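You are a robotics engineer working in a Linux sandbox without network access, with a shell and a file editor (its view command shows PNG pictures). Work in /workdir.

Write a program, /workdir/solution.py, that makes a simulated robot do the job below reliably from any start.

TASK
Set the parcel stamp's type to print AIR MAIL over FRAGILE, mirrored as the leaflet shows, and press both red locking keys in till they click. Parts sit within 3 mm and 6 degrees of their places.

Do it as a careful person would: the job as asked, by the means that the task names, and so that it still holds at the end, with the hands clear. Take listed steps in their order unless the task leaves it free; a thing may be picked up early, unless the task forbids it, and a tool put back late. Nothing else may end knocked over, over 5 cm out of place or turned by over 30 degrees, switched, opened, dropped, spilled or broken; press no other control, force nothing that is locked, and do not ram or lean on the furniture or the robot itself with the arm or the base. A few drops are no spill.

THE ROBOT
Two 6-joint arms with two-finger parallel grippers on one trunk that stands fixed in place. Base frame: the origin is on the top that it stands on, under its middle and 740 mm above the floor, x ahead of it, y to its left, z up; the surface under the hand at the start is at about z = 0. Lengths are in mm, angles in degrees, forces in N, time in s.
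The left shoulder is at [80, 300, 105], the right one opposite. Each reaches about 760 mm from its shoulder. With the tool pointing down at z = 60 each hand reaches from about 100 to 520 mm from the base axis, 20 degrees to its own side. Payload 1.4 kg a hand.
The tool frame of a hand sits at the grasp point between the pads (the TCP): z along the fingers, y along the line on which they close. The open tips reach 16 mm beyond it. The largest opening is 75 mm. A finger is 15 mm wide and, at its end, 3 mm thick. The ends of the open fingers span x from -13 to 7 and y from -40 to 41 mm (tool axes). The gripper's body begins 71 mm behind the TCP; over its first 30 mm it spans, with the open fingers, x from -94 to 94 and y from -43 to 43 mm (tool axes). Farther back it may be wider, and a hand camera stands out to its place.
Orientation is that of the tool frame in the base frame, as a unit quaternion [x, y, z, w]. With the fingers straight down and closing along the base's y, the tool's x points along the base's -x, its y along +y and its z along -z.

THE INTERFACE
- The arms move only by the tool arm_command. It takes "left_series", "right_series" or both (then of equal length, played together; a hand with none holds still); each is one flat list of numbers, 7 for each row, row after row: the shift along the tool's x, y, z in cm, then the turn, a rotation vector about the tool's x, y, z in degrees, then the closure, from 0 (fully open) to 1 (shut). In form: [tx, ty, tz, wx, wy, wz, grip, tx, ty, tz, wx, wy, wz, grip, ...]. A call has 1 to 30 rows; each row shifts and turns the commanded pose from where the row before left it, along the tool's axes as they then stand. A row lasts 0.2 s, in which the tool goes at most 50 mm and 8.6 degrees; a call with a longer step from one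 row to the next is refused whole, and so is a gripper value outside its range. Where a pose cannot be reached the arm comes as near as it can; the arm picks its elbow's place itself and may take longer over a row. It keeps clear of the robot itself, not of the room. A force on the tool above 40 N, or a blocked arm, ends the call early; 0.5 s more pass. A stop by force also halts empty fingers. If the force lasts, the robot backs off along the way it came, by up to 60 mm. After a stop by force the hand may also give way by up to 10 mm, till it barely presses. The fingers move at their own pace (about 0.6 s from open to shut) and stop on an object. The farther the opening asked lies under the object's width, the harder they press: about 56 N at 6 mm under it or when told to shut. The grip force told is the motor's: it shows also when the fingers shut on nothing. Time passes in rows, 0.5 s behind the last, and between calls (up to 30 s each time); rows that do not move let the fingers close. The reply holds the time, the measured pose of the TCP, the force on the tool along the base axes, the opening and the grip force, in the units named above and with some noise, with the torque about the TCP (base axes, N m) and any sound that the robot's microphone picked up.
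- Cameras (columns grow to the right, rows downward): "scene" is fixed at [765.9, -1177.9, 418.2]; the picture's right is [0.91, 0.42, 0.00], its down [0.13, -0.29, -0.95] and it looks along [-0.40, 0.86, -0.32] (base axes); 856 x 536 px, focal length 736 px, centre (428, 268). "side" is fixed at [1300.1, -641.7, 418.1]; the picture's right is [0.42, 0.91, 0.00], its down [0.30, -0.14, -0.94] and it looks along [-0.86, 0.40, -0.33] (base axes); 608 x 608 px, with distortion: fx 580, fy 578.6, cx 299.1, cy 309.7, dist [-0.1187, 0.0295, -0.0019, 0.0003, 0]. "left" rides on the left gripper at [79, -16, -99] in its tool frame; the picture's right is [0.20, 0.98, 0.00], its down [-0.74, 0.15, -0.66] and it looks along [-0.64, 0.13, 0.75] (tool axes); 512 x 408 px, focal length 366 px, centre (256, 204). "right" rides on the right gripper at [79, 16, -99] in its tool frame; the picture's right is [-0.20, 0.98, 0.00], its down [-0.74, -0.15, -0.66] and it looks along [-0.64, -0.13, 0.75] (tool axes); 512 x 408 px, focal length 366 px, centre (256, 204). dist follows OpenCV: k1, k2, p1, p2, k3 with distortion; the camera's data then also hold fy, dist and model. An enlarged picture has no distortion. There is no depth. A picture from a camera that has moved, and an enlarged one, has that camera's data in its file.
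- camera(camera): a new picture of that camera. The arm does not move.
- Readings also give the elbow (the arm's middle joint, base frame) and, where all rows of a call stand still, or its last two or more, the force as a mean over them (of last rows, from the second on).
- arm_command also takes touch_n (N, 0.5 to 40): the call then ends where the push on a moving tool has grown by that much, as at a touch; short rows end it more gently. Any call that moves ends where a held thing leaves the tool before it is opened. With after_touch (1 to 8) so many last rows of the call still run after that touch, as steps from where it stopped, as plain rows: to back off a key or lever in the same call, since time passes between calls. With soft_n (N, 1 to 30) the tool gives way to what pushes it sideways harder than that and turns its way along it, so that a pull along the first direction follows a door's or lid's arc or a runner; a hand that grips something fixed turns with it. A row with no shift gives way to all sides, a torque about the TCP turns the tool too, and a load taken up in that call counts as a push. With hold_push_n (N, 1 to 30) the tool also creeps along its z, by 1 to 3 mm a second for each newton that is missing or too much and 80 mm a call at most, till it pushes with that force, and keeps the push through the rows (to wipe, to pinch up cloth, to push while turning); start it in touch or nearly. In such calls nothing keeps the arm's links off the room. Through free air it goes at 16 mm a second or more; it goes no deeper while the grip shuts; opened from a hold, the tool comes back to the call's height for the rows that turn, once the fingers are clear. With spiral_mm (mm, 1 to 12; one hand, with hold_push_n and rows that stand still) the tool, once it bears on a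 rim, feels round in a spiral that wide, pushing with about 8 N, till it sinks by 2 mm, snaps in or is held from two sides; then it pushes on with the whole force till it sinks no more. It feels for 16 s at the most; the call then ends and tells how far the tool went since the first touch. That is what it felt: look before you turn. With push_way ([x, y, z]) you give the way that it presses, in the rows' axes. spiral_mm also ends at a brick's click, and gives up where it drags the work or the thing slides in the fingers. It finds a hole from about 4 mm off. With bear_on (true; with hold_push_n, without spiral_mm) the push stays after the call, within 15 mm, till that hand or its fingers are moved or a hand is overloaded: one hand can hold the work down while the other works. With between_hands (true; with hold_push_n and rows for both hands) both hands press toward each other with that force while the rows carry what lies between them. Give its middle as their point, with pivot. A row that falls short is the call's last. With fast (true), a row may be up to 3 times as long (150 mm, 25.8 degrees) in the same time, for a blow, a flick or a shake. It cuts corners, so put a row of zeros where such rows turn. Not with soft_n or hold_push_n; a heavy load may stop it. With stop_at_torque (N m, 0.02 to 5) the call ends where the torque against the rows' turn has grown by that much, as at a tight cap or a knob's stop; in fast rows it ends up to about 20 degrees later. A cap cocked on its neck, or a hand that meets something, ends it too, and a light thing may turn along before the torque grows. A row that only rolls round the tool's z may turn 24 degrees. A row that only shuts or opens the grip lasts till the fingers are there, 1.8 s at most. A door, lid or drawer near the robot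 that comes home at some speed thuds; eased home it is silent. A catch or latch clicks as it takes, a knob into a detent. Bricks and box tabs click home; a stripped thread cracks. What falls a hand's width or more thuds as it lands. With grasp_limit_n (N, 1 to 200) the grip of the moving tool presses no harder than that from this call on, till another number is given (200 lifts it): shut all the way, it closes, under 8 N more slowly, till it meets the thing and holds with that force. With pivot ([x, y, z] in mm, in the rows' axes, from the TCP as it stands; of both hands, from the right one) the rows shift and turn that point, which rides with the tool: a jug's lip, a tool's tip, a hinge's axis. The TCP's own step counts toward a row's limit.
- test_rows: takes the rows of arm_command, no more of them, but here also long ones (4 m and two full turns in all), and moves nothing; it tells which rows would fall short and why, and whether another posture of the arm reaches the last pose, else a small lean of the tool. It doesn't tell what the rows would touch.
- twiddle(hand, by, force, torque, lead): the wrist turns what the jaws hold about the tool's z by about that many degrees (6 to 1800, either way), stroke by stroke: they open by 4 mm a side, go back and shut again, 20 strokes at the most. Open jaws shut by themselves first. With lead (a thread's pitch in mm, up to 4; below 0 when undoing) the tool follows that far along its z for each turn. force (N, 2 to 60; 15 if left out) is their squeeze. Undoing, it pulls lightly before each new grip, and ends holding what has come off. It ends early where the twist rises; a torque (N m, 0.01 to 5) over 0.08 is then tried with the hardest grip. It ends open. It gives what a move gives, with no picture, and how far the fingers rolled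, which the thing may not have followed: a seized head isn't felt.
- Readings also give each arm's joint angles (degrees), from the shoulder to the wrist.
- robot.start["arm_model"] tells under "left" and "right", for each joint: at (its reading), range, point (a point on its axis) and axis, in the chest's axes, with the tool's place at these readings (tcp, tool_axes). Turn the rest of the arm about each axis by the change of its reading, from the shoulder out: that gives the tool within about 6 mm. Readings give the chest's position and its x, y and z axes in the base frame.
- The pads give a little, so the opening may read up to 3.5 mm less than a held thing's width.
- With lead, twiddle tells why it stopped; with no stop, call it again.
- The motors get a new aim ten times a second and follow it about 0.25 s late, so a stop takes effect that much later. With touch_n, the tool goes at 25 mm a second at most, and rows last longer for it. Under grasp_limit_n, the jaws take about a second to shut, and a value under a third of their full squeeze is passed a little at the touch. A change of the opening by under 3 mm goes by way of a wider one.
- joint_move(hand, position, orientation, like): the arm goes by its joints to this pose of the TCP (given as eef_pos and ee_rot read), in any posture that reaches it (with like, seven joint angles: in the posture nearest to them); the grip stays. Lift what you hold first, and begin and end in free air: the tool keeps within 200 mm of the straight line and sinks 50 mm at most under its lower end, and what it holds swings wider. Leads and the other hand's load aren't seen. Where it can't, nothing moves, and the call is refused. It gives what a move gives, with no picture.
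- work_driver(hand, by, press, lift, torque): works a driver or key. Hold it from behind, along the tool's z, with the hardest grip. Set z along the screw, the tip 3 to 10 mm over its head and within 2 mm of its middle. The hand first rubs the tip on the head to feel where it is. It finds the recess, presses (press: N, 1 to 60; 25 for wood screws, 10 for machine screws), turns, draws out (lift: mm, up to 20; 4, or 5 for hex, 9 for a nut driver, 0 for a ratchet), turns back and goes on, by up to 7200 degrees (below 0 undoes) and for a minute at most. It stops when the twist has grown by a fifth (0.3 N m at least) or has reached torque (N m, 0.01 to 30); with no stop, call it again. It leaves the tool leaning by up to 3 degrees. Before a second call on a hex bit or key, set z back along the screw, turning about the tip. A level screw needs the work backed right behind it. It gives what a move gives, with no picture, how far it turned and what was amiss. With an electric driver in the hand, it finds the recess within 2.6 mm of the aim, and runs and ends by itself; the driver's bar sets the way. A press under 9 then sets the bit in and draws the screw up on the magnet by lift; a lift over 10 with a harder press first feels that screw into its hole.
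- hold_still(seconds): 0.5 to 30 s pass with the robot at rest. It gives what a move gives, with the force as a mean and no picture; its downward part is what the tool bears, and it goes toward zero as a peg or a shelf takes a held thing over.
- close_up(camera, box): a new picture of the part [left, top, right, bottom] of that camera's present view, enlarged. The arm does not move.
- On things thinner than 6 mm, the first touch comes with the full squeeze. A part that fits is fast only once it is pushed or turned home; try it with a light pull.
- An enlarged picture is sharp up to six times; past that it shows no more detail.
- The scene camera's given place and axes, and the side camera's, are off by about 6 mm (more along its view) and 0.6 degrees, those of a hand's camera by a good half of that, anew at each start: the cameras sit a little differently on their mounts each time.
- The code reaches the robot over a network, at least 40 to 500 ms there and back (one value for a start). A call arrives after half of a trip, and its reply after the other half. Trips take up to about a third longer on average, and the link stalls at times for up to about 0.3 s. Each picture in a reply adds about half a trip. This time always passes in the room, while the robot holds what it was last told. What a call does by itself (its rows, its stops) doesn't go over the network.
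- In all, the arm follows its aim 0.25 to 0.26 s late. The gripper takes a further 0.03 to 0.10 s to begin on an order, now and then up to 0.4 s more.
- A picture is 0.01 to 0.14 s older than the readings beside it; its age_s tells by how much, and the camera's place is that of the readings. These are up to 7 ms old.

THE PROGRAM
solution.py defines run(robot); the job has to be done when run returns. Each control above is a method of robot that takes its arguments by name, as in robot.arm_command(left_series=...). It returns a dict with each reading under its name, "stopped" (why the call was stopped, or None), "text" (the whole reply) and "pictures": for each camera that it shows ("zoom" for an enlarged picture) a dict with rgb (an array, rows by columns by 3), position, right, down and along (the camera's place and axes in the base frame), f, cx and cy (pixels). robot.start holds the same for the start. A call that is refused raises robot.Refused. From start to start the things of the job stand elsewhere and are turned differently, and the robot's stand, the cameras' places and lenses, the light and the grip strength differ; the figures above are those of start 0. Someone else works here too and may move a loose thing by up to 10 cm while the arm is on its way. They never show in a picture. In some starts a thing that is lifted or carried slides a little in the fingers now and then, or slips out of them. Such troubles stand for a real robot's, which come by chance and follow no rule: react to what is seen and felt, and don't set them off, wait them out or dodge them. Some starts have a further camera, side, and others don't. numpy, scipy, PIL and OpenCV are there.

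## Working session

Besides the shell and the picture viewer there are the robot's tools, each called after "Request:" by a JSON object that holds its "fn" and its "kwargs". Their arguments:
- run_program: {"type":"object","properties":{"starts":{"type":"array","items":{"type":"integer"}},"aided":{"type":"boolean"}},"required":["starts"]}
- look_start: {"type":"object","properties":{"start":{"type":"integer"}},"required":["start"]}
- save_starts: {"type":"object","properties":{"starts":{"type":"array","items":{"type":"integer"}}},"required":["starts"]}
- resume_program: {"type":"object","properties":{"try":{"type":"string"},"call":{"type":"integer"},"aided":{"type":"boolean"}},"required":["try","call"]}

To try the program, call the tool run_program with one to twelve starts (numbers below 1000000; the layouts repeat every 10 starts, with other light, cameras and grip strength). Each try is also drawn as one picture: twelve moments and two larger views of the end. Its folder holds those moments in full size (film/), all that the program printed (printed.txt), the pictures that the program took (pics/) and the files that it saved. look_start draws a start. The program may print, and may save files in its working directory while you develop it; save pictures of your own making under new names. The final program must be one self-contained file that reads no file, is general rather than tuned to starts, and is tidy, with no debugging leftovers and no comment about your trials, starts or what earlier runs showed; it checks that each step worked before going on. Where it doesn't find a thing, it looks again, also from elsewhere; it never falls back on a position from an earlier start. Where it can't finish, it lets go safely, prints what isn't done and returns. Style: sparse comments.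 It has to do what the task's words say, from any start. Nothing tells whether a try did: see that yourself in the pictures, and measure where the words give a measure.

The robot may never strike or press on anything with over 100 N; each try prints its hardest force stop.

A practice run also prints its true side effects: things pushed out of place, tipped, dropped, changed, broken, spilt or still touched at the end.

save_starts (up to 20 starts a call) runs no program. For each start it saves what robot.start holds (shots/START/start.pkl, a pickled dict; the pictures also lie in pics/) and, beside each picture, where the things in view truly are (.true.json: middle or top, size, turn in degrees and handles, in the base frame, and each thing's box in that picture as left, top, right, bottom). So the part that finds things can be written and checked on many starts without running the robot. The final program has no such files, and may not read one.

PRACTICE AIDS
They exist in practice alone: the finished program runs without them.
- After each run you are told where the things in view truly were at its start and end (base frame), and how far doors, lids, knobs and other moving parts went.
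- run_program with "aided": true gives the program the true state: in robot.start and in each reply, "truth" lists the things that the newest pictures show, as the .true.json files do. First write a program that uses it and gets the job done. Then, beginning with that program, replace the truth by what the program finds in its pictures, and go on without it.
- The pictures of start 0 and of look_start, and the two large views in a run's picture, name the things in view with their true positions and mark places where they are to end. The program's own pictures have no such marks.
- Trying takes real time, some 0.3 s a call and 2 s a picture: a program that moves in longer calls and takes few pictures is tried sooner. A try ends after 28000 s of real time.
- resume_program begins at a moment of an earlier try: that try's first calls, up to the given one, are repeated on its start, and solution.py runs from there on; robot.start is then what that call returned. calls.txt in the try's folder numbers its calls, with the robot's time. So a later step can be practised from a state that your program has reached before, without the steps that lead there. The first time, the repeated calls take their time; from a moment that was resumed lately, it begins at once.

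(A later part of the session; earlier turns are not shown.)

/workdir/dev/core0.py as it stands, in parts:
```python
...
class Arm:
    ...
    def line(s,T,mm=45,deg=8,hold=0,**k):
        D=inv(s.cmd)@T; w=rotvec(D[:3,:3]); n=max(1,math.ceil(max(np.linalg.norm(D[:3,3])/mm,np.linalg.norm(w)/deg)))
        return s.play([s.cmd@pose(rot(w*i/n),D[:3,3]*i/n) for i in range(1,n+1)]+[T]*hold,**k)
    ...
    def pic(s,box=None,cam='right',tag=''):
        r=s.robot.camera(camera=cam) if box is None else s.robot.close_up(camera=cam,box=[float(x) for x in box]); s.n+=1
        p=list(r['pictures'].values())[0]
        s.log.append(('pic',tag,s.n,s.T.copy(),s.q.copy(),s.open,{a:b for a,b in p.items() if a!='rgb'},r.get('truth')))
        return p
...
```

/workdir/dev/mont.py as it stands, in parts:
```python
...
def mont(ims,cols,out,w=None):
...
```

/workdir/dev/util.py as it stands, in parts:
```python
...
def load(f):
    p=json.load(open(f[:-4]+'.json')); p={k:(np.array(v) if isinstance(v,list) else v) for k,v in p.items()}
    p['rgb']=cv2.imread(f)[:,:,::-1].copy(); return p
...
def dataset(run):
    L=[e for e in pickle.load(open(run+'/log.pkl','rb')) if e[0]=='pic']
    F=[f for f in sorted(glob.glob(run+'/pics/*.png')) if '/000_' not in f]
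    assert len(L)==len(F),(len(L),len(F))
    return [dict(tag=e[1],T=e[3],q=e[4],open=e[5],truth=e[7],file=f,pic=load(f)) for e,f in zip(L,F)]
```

View /workdir/v/a.png

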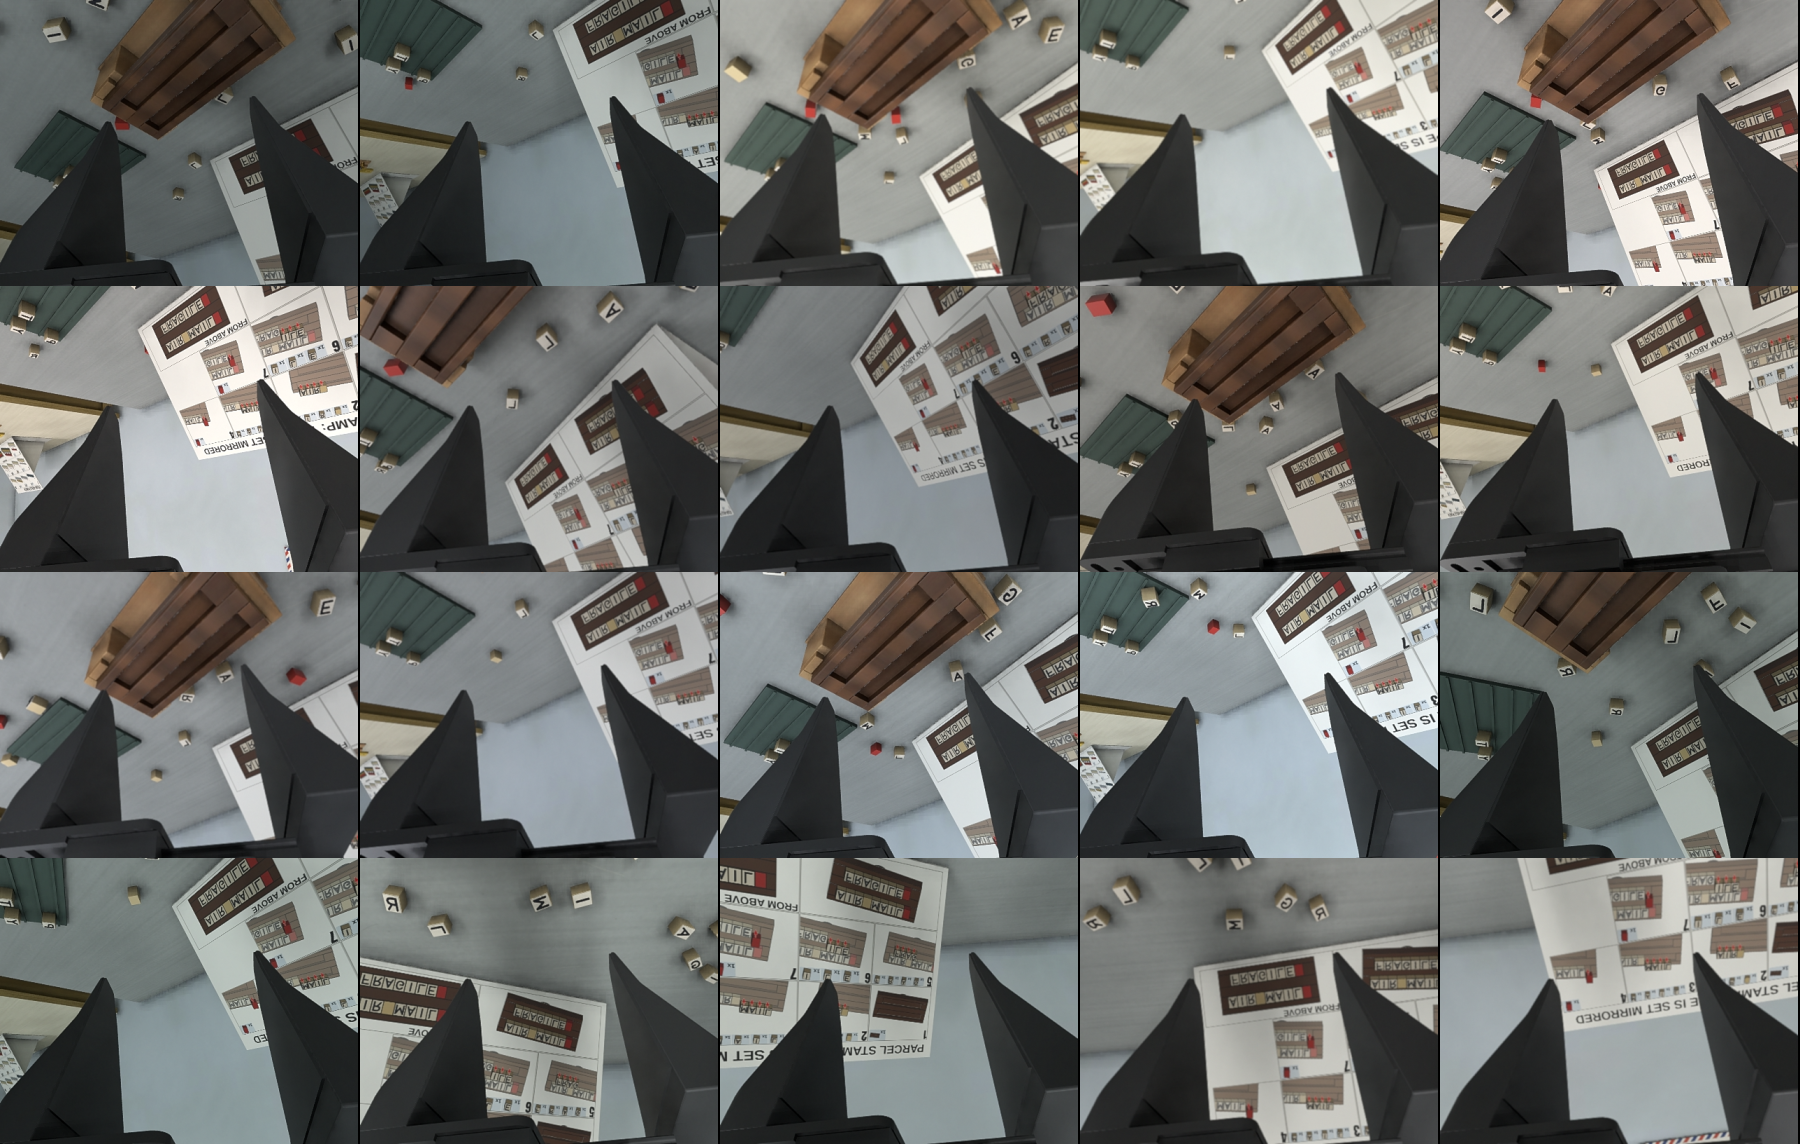

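```bash
cd /workdir/dev; cat mont.py mock.py; python3 -c "
from util import *
import json
print(json.dumps(json.load(open('../shots/5/pics/000_scene.true.json')))[:2500])
D=dataset('../runs/011_start15')
print([ (d['tag']) for d in D])
print(D[3]['pic'].keys())
"
python3 - <<'E'
import sys; sys.path.insert(0,'/workdir/dev')
from util import *; from mont import mont
ims=[]
for s in range(10,20):
    D=dataset(f'/workdir/runs/011_start{s}')
    z=[d for d in D if d['tag']=='zoom']
    print(s,len(z))
    ims+=[d['pic']['rgb'][:,:,::-1] for d in z[:6]]
mont(ims,10,'/workdir/v/a.png',190)
E
```

```text
import sys,cv2,numpy as np
def mont(ims,cols,out,w=None):
    ims=[cv2.imread(i) if isinstance(i,str) else i for i in ims]
    w=w or ims[0].shape[1]; h=int(ims[0].shape[0]*w/ims[0].shape[1])
    def fit(i):
        k=min(w/i.shape[1],h/i.shape[0]); j=cv2.resize(i,(int(i.shape[1]*k),int(i.shape[0]*k)),interpolation=cv2.INTER_AREA if k<1 else cv2.INTER_LINEAR)
        o=np.zeros((h,w,3),np.uint8); o[:j.shape[0],:j.shape[1]]=j; return o
    ims=[fit(i) for i in ims]
    while len(ims)%cols: ims.append(np.zeros_like(ims[0]))
    cv2.imwrite(out,np.vstack([np.hstack(ims[i:i+cols]) for i in range(0,len(ims),cols)]))
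if __name__=='__main__': mont(sys.argv[4:],int(sys.argv[2]),sys.argv[1],int(sys.argv[3]))
import pickle,sys,runpy,numpy as np,copy,os
from scipy.spatial.transform import Rotation as R_
import core0
class Mock:
    class Refused(Exception): pass
    def __init__(s,n=0):
        s.start=pickle.load(open(f'/workdir/shots/{n}/start.pkl','rb')); s.start['truth']=[]
        s.T=core0.pose(R_.from_quat(s.start['right_ee_rot']).as_matrix(),s.start['right_eef_pos']); s.n=0
    def arm_command(s,right_series=None,left_series=None,**k):
        rows=np.array(right_series or left_series).reshape(-1,7); assert len(rows)<=30
        r=dict(s.start); s.n+=1
        if right_series:
          for w in rows:
            assert np.linalg.norm(w[:3])<=5 and (np.linalg.norm(w[3:6])<=8.6 or not w[:5].any()) and 0<=w[6]<=1,w
            s.T=s.T@core0.pose(core0.rot(w[3:6]),w[:3]*10)
            if not core0.ok(s.T,0): print('unreachable',s.T[:3,3].round(),core0.ik(s.T))
          r['right_opening']=75*(1-w[6])
        r['right_eef_pos']=list(s.T[:3,3]); r['right_ee_rot']=list(R_.from_matrix(s.T[:3,:3]).as_quat()); return r
    def camera(s,camera): return {'pictures':{camera:s.start['pictures'][camera]}}
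    def close_up(s,camera,box):
        H,W=s.start['pictures'][camera]['rgb'].shape[:2]; assert 0<=box[0]<box[2]<=W and 0<=box[1]<box[3]<=H,box
        return {'pictures':{'zoom':s.start['pictures'][camera]}}
if __name__=='__main__':
    os.chdir('/tmp'); m=Mock(); runpy.run_path('/workdir/solution.py')['run'](m); print('mock ok',m.n)
{"time_s": 0.0, "things": [{"name": "letter a type block", "centre": [346.0, -35.0, 12.0], "size": [16.0, 20.0, 23.0], "yaw": 9.0, "tilt": 0, "foot_top_z": [0.0, 23.0], "box": [317, 253, 331, 266]}, {"name": "letter a type block", "centre": [461.0, -182.0, 12.0], "size": [16.0, 20.0, 23.0], "yaw": 28.0, "tilt": 0, "foot_top_z": [0.0, 23.0], "box": [412, 192, 427, 208]}, {"name": "letter a type block", "centre": [254.0, -335.0, 12.0], "size": [16.0, 20.0, 23.0], "yaw": -66.0, "tilt": 0, "foot_top_z": [0.0, 23.0]}, {"name": "letter i type block", "centre": [359.0, 42.0, 12.0], "size": [16.0, 20.0, 23.0], "yaw": -74.0, "tilt": 0, "foot_top_z": [0.0, 23.0], "box": [271, 240, 285, 257]}, {"name": "letter i type block", "centre": [272.0, 27.0, 12.0], "size": [16.0, 20.0, 23.0], "yaw": -41.0, "tilt": 0, "foot_top_z": [0.0, 23.0], "box": [272, 293, 289, 310]}, {"name": "letter i type block", "centre": [255.0, -253.0, 12.0], "size": [16.0, 20.0, 23.0], "yaw": -10.0, "tilt": 0, "foot_top_z": [0.0, 23.0], "box": [447, 316, 461, 331]}, {"name": "letter r type block", "centre": [497.0, -236.0, 12.0], "size": [16.0, 20.0, 23.0], "yaw": 163.0, "tilt": 0, "foot_top_z": [0.0, 23.0], "box": [445, 174, 456, 190]}, {"name": "letter r type block", "centre": [400.0, -464.0, 12.0], "size": [16.0, 20.0, 23.0], "yaw": -103.0, "tilt": 0, "foot_top_z": [0.0, 23.0], "box": [580, 238, 594, 255]}, {"name": "blank type block", "centre": [747.0, -307.0, 11.0], "size": [16.0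, 20.0, 21.0], "yaw": -46.0, "tilt": 0, "foot_top_z": [0.0, 21.0], "box": [493, 46, 508, 64]}, {"name": "letter m type block", "centre": [505.0, -464.0, 8.0], "size": [16.0, 20.0, 23.0], "yaw": -137.0, "tilt": 90, "foot_top_z": [0.0, 16.0], "box": [578, 178, 596, 197]}, {"name": "letter l type block", "centre": [651.0, -584.0, 8.0], "size": [16.0, 20.0, 23.0], "yaw": 102.0, "tilt": 90, "foot_top_z": [0.0, 16.0], "box": [647, 107, 665, 123]}, {"name": "letter l type block", "centre": [611.0, -241.0, 12.0], "size": [16.0, 20.0, 23.0], "yaw": 113.0, "tilt": 0, "foot_top_z": [0.0, 23.0], "box": [453, 112, 466, 130]}, {"name": "letter f type block", "centre": [204.0, 94.0, 12.0], "size": [16.0, 20.0, 23.0], "yaw": -129.0, "tilt": 0, "foot_top_z": [0.0, 23.0], "box": [223, 331, 242, 349]}, {"name": "letter g type block", "centre": [224.0, -156.0, 10.0], "size": [16.0, 20.0, 23.0], "yaw": -127.0, "tilt": 90, "foot_top_z": [0.0, 20.0], "box": [384, 330, 400, 348]}, {"name": "letter e type block", "centre": [369.0, -81.0, 12.0]
['fixed', 'fixed', 'survey', 'survey', 'survey', 'survey', 'survey', 'survey', 'survey', 'survey', 'survey', 'survey', 'survey', 'survey', 'calib', 'calib', 'calib', 'calib', 'calib', 'calib', 'calib', 'calib', 'calib', 'calib', 'calib', 'calib', 'calib', 'calib']
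dict_keys(['position', 'right', 'down', 'along', 'f', 'cx', 'cy', 'age_s', 'rgb'])
10 0
11 0
12 0
13 0
14 0
15 0
16 0
17 0
18 0
19 0Traceback (most recent call last):
  File "<stdin>", line 9, in <module>
  File "/workdir/dev/mont.py", line 4, in mont
    w=w or ims[0].shape[1]; h=int(ims[0].shape[0]*w/ims[0].shape[1])
                                  ~~~^^^
IndexError: list index out of range
```

View /workdir/runs/007_start0/pics/004_zoom.png

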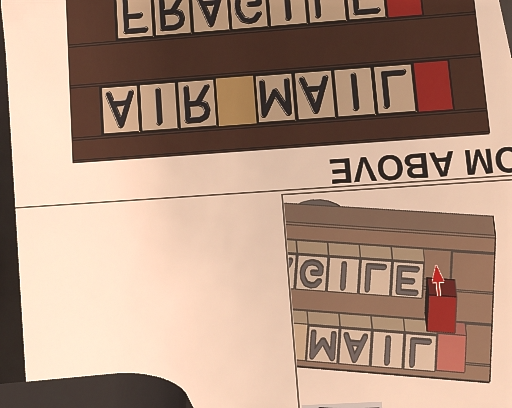

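```bash
cd /workdir/dev; python3 -c "
from util import *
D=dataset('../runs/011_start15')
for d in D[:6]: print(d['tag'],len(d['truth'] or []))
for t in D[4]['truth']: print(t)
import json
for t in json.load(open('../shots/15/pics/000_scene.true.json'))['things']: print(t)
print(json.load(open('../shots/15/pics/000_scene.true.json')).keys())
"; ls ../runs/011_start15 ../runs/011_start15/pics | head -50
```

```text
fixed 16
fixed 16
survey 16
survey 16
survey 16
survey 16
{'name': 'letter a type block', 'centre': [346.0, -35.0, 12.0], 'size': [16.0, 20.0, 23.0], 'yaw': 9.0, 'tilt': 0, 'foot_top_z': [0.0, 23.0]}
{'name': 'letter a type block', 'centre': [461.0, -182.0, 12.0], 'size': [16.0, 20.0, 23.0], 'yaw': 28.0, 'tilt': 0, 'foot_top_z': [0.0, 23.0]}
{'name': 'letter a type block', 'centre': [254.0, -335.0, 12.0], 'size': [16.0, 20.0, 23.0], 'yaw': -66.0, 'tilt': 0, 'foot_top_z': [0.0, 23.0]}
{'name': 'letter i type block', 'centre': [359.0, 42.0, 12.0], 'size': [16.0, 20.0, 23.0], 'yaw': -74.0, 'tilt': 0, 'foot_top_z': [0.0, 23.0]}
{'name': 'letter i type block', 'centre': [272.0, 27.0, 12.0], 'size': [16.0, 20.0, 23.0], 'yaw': -41.0, 'tilt': 0, 'foot_top_z': [0.0, 23.0]}
{'name': 'letter i type block', 'centre': [255.0, -253.0, 12.0], 'size': [16.0, 20.0, 23.0], 'yaw': -10.0, 'tilt': 0, 'foot_top_z': [0.0, 23.0]}
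{'name': 'letter r type block', 'centre': [497.0, -236.0, 12.0], 'size': [16.0, 20.0, 23.0], 'yaw': 163.0, 'tilt': 0, 'foot_top_z': [0.0, 23.0]}
{'name': 'letter r type block', 'centre': [400.0, -464.0, 12.0], 'size': [16.0, 20.0, 23.0], 'yaw': -103.0, 'tilt': 0, 'foot_top_z': [0.0, 23.0]}
{'name': 'blank type block', 'centre': [747.0, -307.0, 11.0], 'size': [16.0, 20.0, 21.0], 'yaw': -46.0, 'tilt': 0, 'foot_top_z': [0.0, 21.0]}
{'name': 'letter m type block', 'centre': [505.0, -464.0, 8.0], 'size': [16.0, 20.0, 23.0], 'yaw': -137.0, 'tilt': 90, 'foot_top_z': [0.0, 16.0]}
{'name': 'letter l type block', 'centre': [651.0, -584.0, 8.0], 'size': [16.0, 20.0, 23.0], 'yaw': 102.0, 'tilt': 90, 'foot_top_z': [0.0, 16.0]}
{'name': 'letter l type block', 'centre': [611.0, -241.0, 12.0], 'size': [16.0, 20.0, 23.0], 'yaw': 113.0, 'tilt': 0, 'foot_top_z': [0.0, 23.0]}
{'name': 'letter f type block', 'centre': [204.0, 94.0, 12.0], 'size': [16.0, 20.0, 23.0], 'yaw': -129.0, 'tilt': 0, 'foot_top_z': [0.0, 23.0]}
{'name': 'letter g type block', 'centre': [224.0, -156.0, 10.0], 'size': [16.0, 20.0, 23.0], 'yaw': -127.0, 'tilt': 90, 'foot_top_z': [0.0, 20.0]}
{'name': 'letter e type block', 'centre': [369.0, -81.0, 12.0], 'size': [16.0, 20.0, 23.0], 'yaw': -82.0, 'tilt': 0, 'foot_top_z': [0.0, 23.0]}
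{'name': 'locking key', 'centre': [535.0, -539.0, 10.0], 'size': [14.0, 20.0, 20.0], 'yaw': -15.0, 'tilt': 0, 'foot_top_z': [0.0, 20.0]}
{'name': 'letter a type block', 'centre': [346.0, -35.0, 12.0], 'size': [16.0, 20.0, 23.0], 'yaw': 9.0, 'tilt': 0, 'foot_top_z': [0.0, 23.0], 'box': [525, 328, 541, 343]}
{'name': 'letter a type block', 'centre': [461.0, -182.0, 12.0], 'size': [16.0, 20.0, 23.0], 'yaw': 28.0, 'tilt': 0, 'foot_top_z': [0.0, 23.0], 'box': [416, 348, 429, 360]}
{'name': 'letter a type block', 'centre': [254.0, -335.0, 12.0], 'size': [16.0, 20.0, 23.0], 'yaw': -66.0, 'tilt': 0, 'foot_top_z': [0.0, 23.0]}
{'name': 'letter i type block', 'centre': [359.0, 42.0, 12.0], 'size': [16.0, 20.0, 23.0], 'yaw': -74.0, 'tilt': 0, 'foot_top_z': [0.0, 23.0], 'box': [565, 356, 579, 372]}
{'name': 'letter i type block', 'centre': [272.0, 27.0, 12.0], 'size': [16.0, 20.0, 23.0], 'yaw': -41.0, 'tilt': 0, 'foot_top_z': [0.0, 23.0], 'box': [578, 306, 594, 322]}
{'name': 'letter i type block', 'centre': [255.0, -253.0, 12.0], 'size': [16.0, 20.0, 23.0], 'yaw': -10.0, 'tilt': 0, 'foot_top_z': [0.0, 23.0], 'box': [436, 223, 451, 239]}
{'name': 'letter r type block', 'centre': [497.0, -236.0, 12.0], 'size': [16.0, 20.0, 23.0], 'yaw': 163.0, 'tilt': 0, 'foot_top_z': [0.0, 23.0], 'box': [376, 349, 391, 366]}
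{'name': 'letter r type block', 'centre': [400.0, -464.0, 12.0], 'size': [16.0, 20.0, 23.0], 'yaw': -103.0, 'tilt': 0, 'foot_top_z': [0.0, 23.0], 'box': [288, 238, 303, 255]}
{'name': 'blank type block', 'centre': [747.0, -307.0, 11.0], 'size': [16.0, 20.0, 21.0], 'yaw': -46.0, 'tilt': 0, 'foot_top_z': [0.0, 21.0], 'box': [259, 468, 274, 484]}
{'name': 'letter m type block', 'centre': [505.0, -464.0, 8.0], 'size': [16.0, 20.0, 23.0], 'yaw': -137.0, 'tilt': 90, 'foot_top_z': [0.0, 16.0], 'box': [256, 291, 272, 307]}
{'name': 'letter l type block', 'centre': [651.0, -584.0, 8.0], 'size': [16.0, 20.0, 23.0], 'yaw': 102.0, 'tilt': 90, 'foot_top_z': [0.0, 16.0], 'box': [146, 333, 165, 349]}
{'name': 'letter l type block', 'centre': [611.0, -241.0, 12.0], 'size': [16.0, 20.0, 23.0], 'yaw': 113.0, 'tilt': 0, 'foot_top_z': [0.0, 23.0], 'box': [340, 412, 352, 426]}
{'name': 'letter f type block', 'centre': [204.0, 94.0, 12.0], 'size': [16.0, 20.0, 23.0], 'yaw': -129.0, 'tilt': 0, 'foot_top_z': [0.0, 23.0], 'box': [630, 290, 648, 306]}
{'name': 'letter g type block', 'centre': [224.0, -156.0, 10.0], 'size': [16.0, 20.0, 23.0], 'yaw': -127.0, 'tilt': 90, 'foot_top_z': [0.0, 20.0], 'box': [494, 233, 510, 249]}
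{'name': 'letter e type block', 'centre': [369.0, -81.0, 12.0], 'size': [16.0, 20.0, 23.0], 'yaw': -82.0, 'tilt': 0, 'foot_top_z': [0.0, 23.0], 'box': [495, 326, 509, 343]}
{'name': 'locking key', 'centre': [535.0, -539.0, 10.0], 'size': [14.0, 20.0, 20.0], 'yaw': -15.0, 'tilt': 0, 'foot_top_z': [0.0, 20.0], 'box': [208, 285, 224, 301]}
dict_keys(['time_s', 'things'])
../runs/011_start15:
calls.txt
film
film.png
log.pkl
pics
printed.txt
solution.py

../runs/011_start15/pics:
000_left.json
000_left.png
000_right.json
000_right.png
000_scene.json
000_scene.png
000_side.json
000_side.png
003_scene.json
003_scene.png
004_side.json
004_side.png
006_right.json
006_right.png
008_right.json
008_right.png
011_right.json
011_right.png
013_right.json
013_right.png
015_right.json
015_right.png
018_right.json
018_right.png
020_right.json
020_right.png
022_right.json
022_right.png
025_right.json
025_right.png
027_right.json
027_right.png
030_right.json
030_right.png
032_right.json
032_right.png
036_right.json
036_right.png
038_right.json
038_right.png
```

```bash
cd /workdir/dev; ls ../runs/007_start0/pics/*.png | xargs -n1 basename | tr '\n' ' '; cd ../runs/007_start0/pics; python3 /workdir/dev/mont.py /workdir/v/a.png 4 480 $(ls 0[2-4]*.png)
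```

```text
000_left.png 000_right.png 000_scene.png 000_side.png 003_right.png 004_zoom.png 009_right.png 011_right.png 014_right.png 016_right.png 017_zoom.png 020_right.png 023_right.png 024_zoom.png 026_zoom.png 027_scene.png 028_zoom.png 029_zoom.png 031_zoom.png 033_right.png 034_zoom.png 037_right.png 038_zoom.png 040_right.png 041_zoom.png 
```

View /workdir/v/a.png

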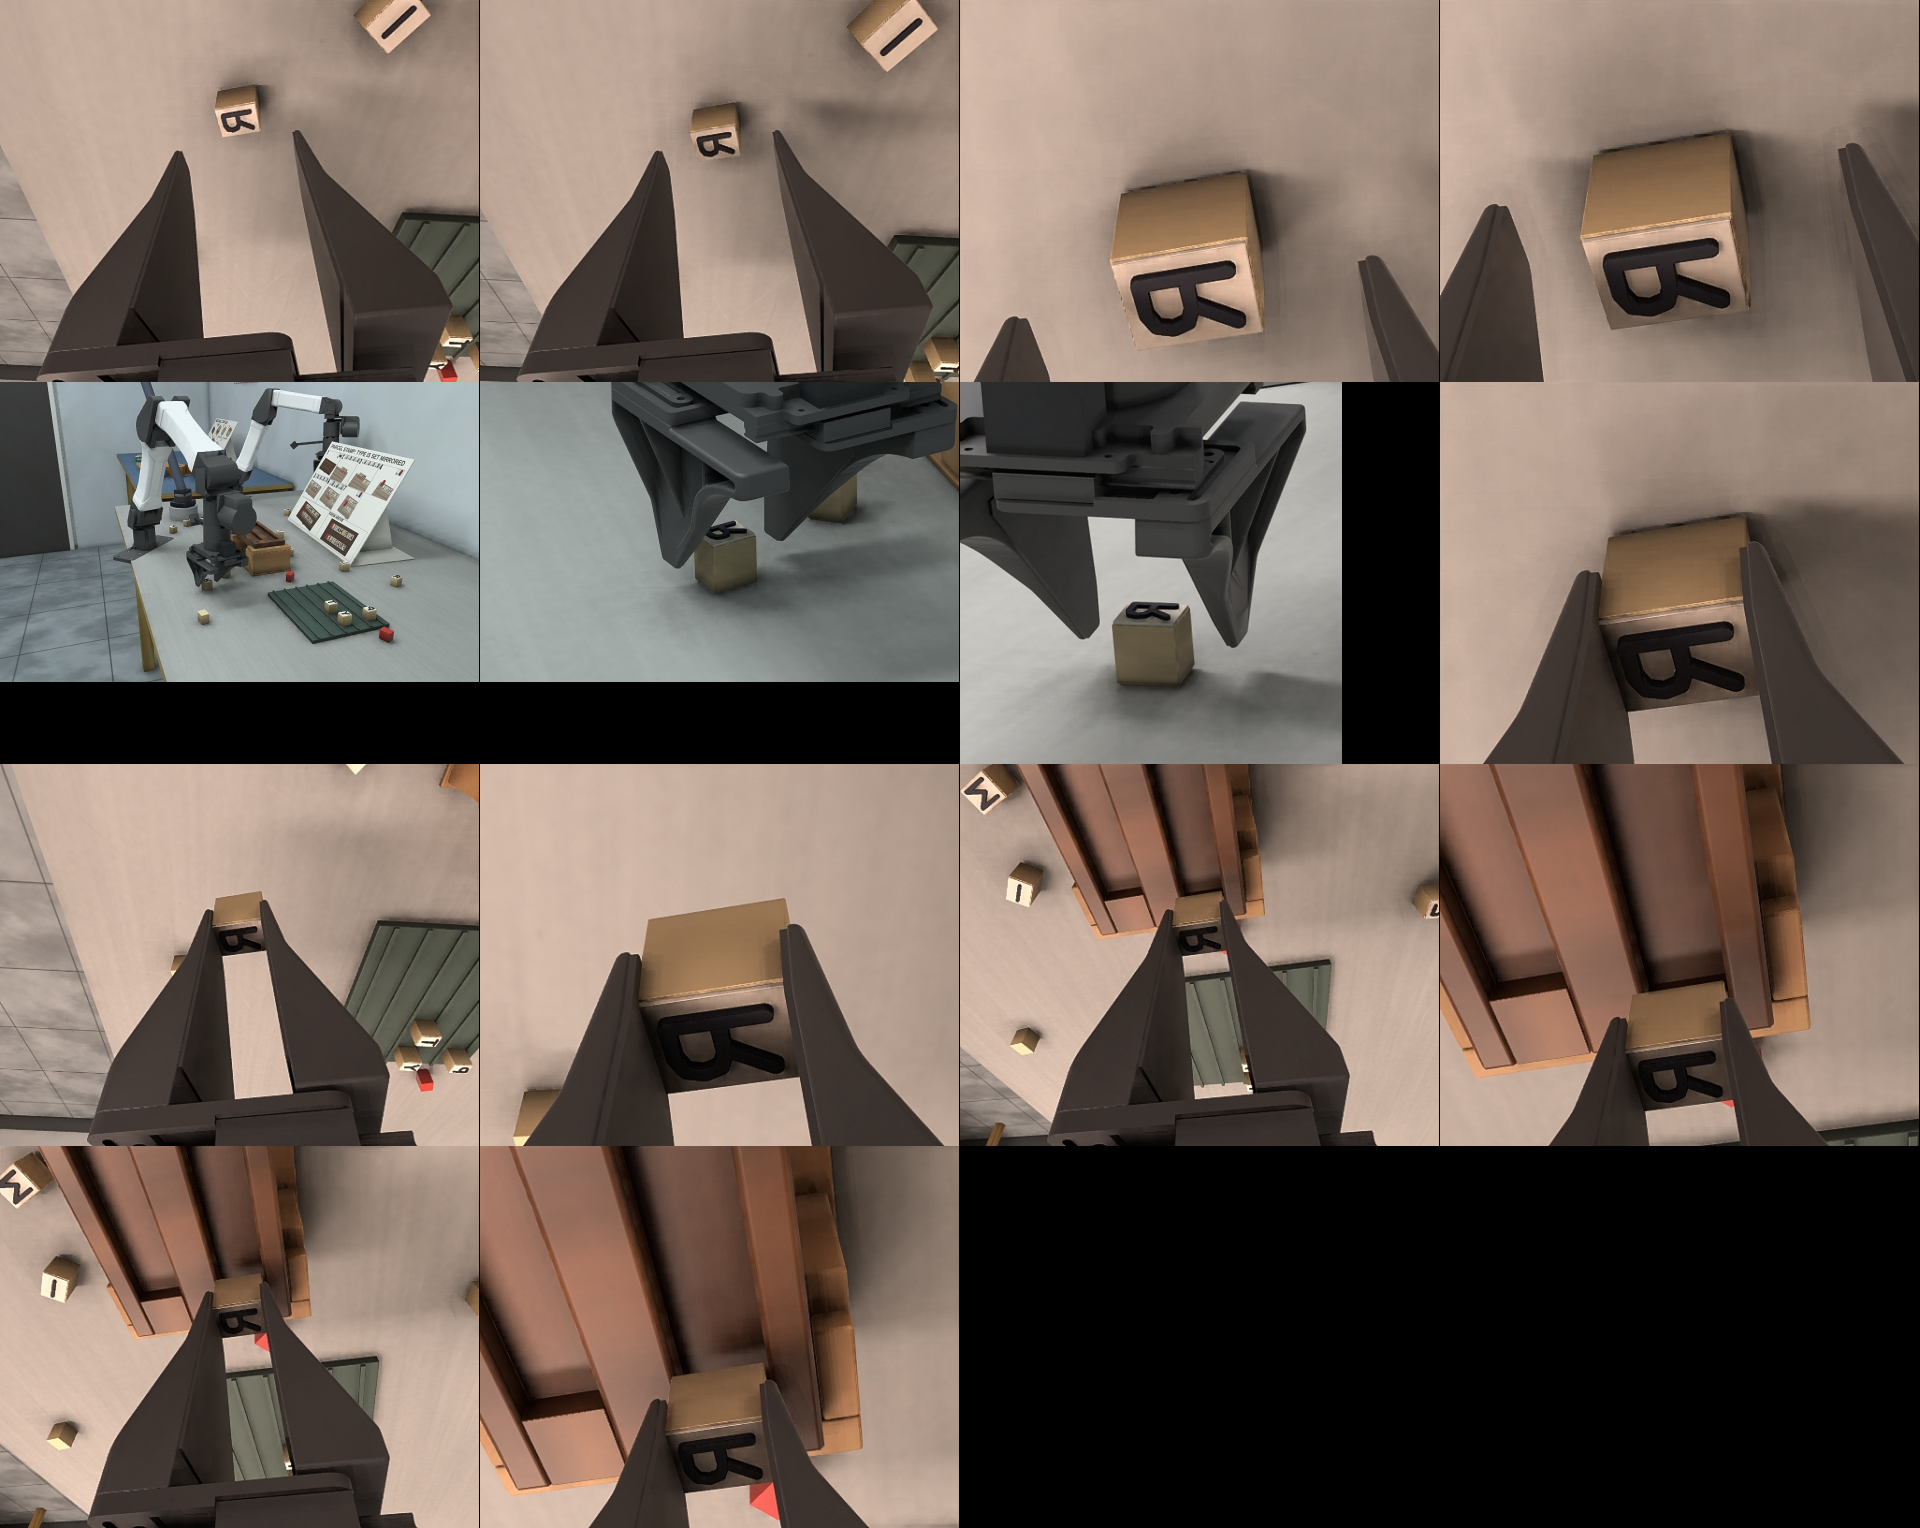

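```bash
mkdir -p /workdir/src; cd /workdir/src; cat > p1_geom.py <<'E'
"""Sets a parcel stamp's type to AIR MAIL over FRAGILE and locks both rows, with the right arm."""
import itertools
import math

import cv2
import numpy as np
from scipy.optimize import least_squares
from scipy.spatial.transform import Rotation

norm = np.linalg.norm


# ---------------------------------------------------------------- geometry

def rot(vector):
    return cv2.Rodrigues(np.radians(np.asarray(vector, float)))[0]


def rotvec(R):
    return np.degrees(Rotation.from_matrix(R[:3, :3]).as_rotvec())


def rx(a):
    c, s = math.cos(math.radians(a)), math.sin(math.radians(a))
    return np.array([[1, 0, 0], [0, c, -s], [0, s, c]])


def ry(a):
    c, s = math.cos(math.radians(a)), math.sin(math.radians(a))
    return np.array([[c, 0, s], [0, 1, 0], [-s, 0, c]])


def rz(a):
    c, s = math.cos(math.radians(a)), math.sin(math.radians(a))
    return np.array([[c, -s, 0], [s, c, 0], [0, 0, 1]])


def pose(R=np.eye(3), p=(0, 0, 0)):
    T = np.eye(4)
    T[:3, :3], T[:3, 3] = R, p
    return T


def shift(x=0, y=0, z=0):
    return pose(p=(x, y, z))


def inv(T):
    return pose(T[:3, :3].T, -T[:3, :3].T @ T[:3, 3])


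def apply(T, points):
    return np.asarray(points, float) @ T[:3, :3].T + T[:3, 3]


def gap(A, B):
    """Distance and angle between two poses."""
    return norm(A[:3, 3] - B[:3, 3]), norm(rotvec(A[:3, :3].T @ B[:3, :3]))


def heading(v):
    return math.degrees(math.atan2(v[1], v[0]))


def wrap(angle, period=360):
    return (angle + period / 2) % period - period / 2


def corners(lo, hi):
    return np.array(list(itertools.product(*zip(lo, hi))), float)
E
cat > /workdir/dev/vis0.py <<'E'
import sys; sys.path.insert(0,'/workdir/src')
from p1_geom import *
from util import *
from mont import mont
class View:
    def __init__(s,pic,T=None):
        s.rgb=pic['rgb']; s.f=pic['f']; s.c=np.array([pic['cx'],pic['cy']])-.5
        s.T=pose(np.column_stack([pic['right'],pic['down'],pic['along']]),pic['position']) if T is None else T
        s.log=np.log(cv2.GaussianBlur(s.rgb.astype(np.float32),(0,0),.7)+10)
        s.free=np.ones(s.rgb.shape[:2],bool)
    def project(s,P):
        d=(P-s.T[:3,3])@s.T[:3,:3]
        return s.c+s.f*d[...,:2]/np.maximum(d[...,2:],1)
    def ray(s,uv):
        uv=(np.asarray(uv,float)-s.c)/s.f
        return np.concatenate([uv,np.ones_like(uv[...,:1])],-1)@s.T[:3,:3].T
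    def onz(s,uv,z):
        d=s.ray(uv); return s.T[:3,3]+d*(z-s.T[2,3])/np.minimum(d[...,2:],-1e-3)
def show(v,T,S,col=(0,255,0),im=None,k=1):
    im=cv2.resize(v.rgb,None,fx=k,fy=k,interpolation=cv2.INTER_CUBIC) if im is None else im
    for a,b in S:
        p,q=(v.project(apply(T,[a,b]))+.5)*k-.5
        if max(abs(p).max(),abs(q).max())<1e4: cv2.line(im,tuple((p*16).astype(int)),tuple((q*16).astype(int)),col,1,cv2.LINE_AA,4)
    return im
E
cd /workdir/dev; python3 - <<'E'
from vis0 import *
ims=[]
for s in range(10,20):
    D=dataset(f'../runs/011_start{s}')
    A=np.array([d['pic']['rgb'].mean(2) for d in D if d['tag']=='survey'])
    m=np.percentile(A,75,axis=0); ref=np.percentile(m,90)
    ims.append(cv2.cvtColor(np.clip(m/ref*220,0,255).astype(np.uint8),cv2.COLOR_GRAY2BGR))
mont(ims,5,'../v/a.png',384)
E
```

```text
(no output)
```

View /workdir/v/a.png

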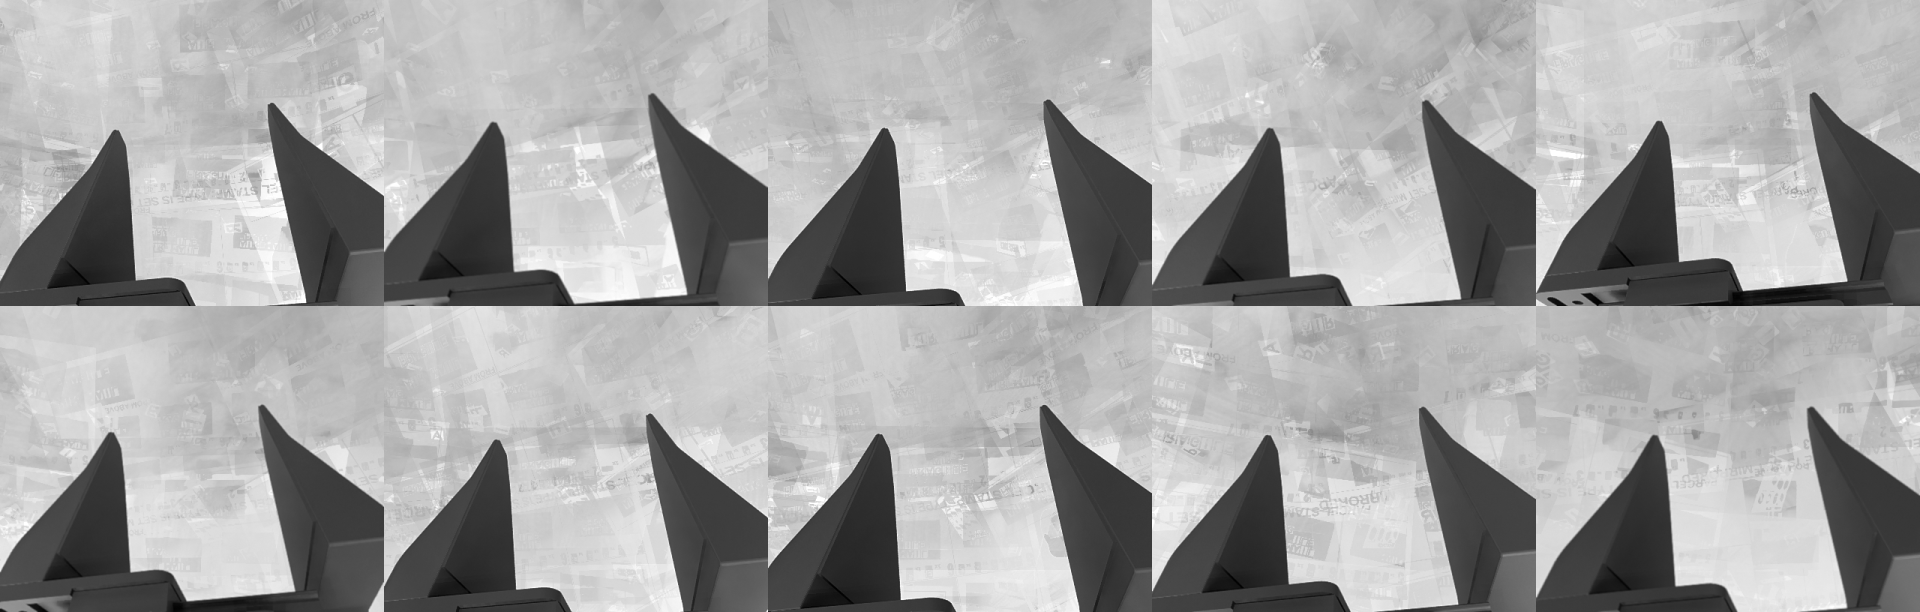

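```bash
cd /workdir/dev; cat > fing.py <<'E'
from vis0 import *
def apex(mask):
    out=[]
    for x0,x1 in ((110,210),(320,410)):
        ys,xs=np.nonzero(mask[90:230,x0:x1]); top=ys.min(); k=ys<=top+4
        out.append([x0+xs[k].mean(),90+ys[k].mean()])
    return np.array(out)
def composite(D):
    A=np.array([d['pic']['rgb'].mean(2) for d in D]); m=np.percentile(A,75,axis=0)
    m=cv2.GaussianBlur(m,(0,0),.7)
    lo=np.median(m[300:340,100:150]); hi=np.median(m[:90])
    return m,m<(lo+hi)/2
if __name__=='__main__':
    AP=[]
    for s in range(10,20):
        D=[d for d in dataset(f'../runs/011_start{s}') if d['tag']=='survey']
        m,mask=composite(D); a=apex(mask); AP.append(a); v=View(D[0]['pic']); C=inv(D[0]['T'])@v.T
        v.T=C; print(s,D[0]['open'],a.ravel(),v.onz(a,16) if 0 else (C[:3,3]+v.ray(a)*(15.3-C[2,3])/v.ray(a)[:,2:]).ravel())
    print(C, np.mean(AP,0)); a=np.mean(AP,0); print(C[:3,3]+v.ray(a)*(15.3-C[2,3])/v.ray(a)[:,2:])
    for d in D[:3]: print(inv(d['T'])@View(d['pic']).T)
E
python3 fing.py
```

```text
10 74.9 [153.93 175.49 361.95 139.51] [  3.17 -39.53  15.3    2.94  40.08  15.3 ]
11 75.1 [145.55 165.36 357.52 127.38] [  8.08 -40.96  15.3    8.12  38.31  15.3 ]
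12 75.0 [155.02 173.31 373.02 135.4 ] [  4.48 -39.37  15.3    4.28  43.18  15.3 ]
13 75.3 [157.02 173.29 365.27 136.43] [  3.82 -38.66  15.3    4.02  40.64  15.3 ]
14 74.9 [163.8  163.47 370.22 125.56] [  9.48 -32.54  15.3   10.05  43.4   15.3 ]
15 75.1 [147.57 171.26 349.3  134.38] [  6.03 -40.66  15.3    6.76  36.12  15.3 ]
16 74.9 [149.93 180.49 354.31 146.43] [  1.75 -42.27  15.3    1.1   37.05  15.3 ]
17 75.0 [147.66 173.26 368.1  134.55] [  4.82 -41.57  15.3    5.05  42.27  15.3 ]
18 75.2 [153.8  174.47 361.02 137.4 ] [  3.95 -39.72  15.3    4.44  39.23  15.3 ]
19 75.0 [157.67 174.44 366.8  137.33] [  3.52 -37.1   15.3    3.84  42.36  15.3 ]
[[ -0.2   -0.74  -0.64  78.7 ]
 [  0.98  -0.15  -0.13  16.85]
 [ -0.    -0.66   0.75 -98.97]
 [  0.     0.     0.     1.  ]] [[153.19 172.48]
 [362.75 135.44]]
[[  4.75 -38.44  15.3 ]
 [  4.93  40.95  15.3 ]]
[[ -0.2   -0.74  -0.64  78.7 ]
 [  0.98  -0.15  -0.13  16.85]
 [ -0.    -0.66   0.75 -98.97]
 [  0.     0.     0.     1.  ]]
[[ -0.2   -0.74  -0.64  78.59]
 [  0.98  -0.15  -0.13  16.73]
 [ -0.    -0.66   0.75 -98.91]
 [  0.     0.     0.     1.  ]]
[[ -0.2   -0.74  -0.64  78.47]
 [  0.98  -0.15  -0.13  16.33]
 [  0.    -0.66   0.75 -98.89]
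 [  0.     0.     0.     1.  ]]
```

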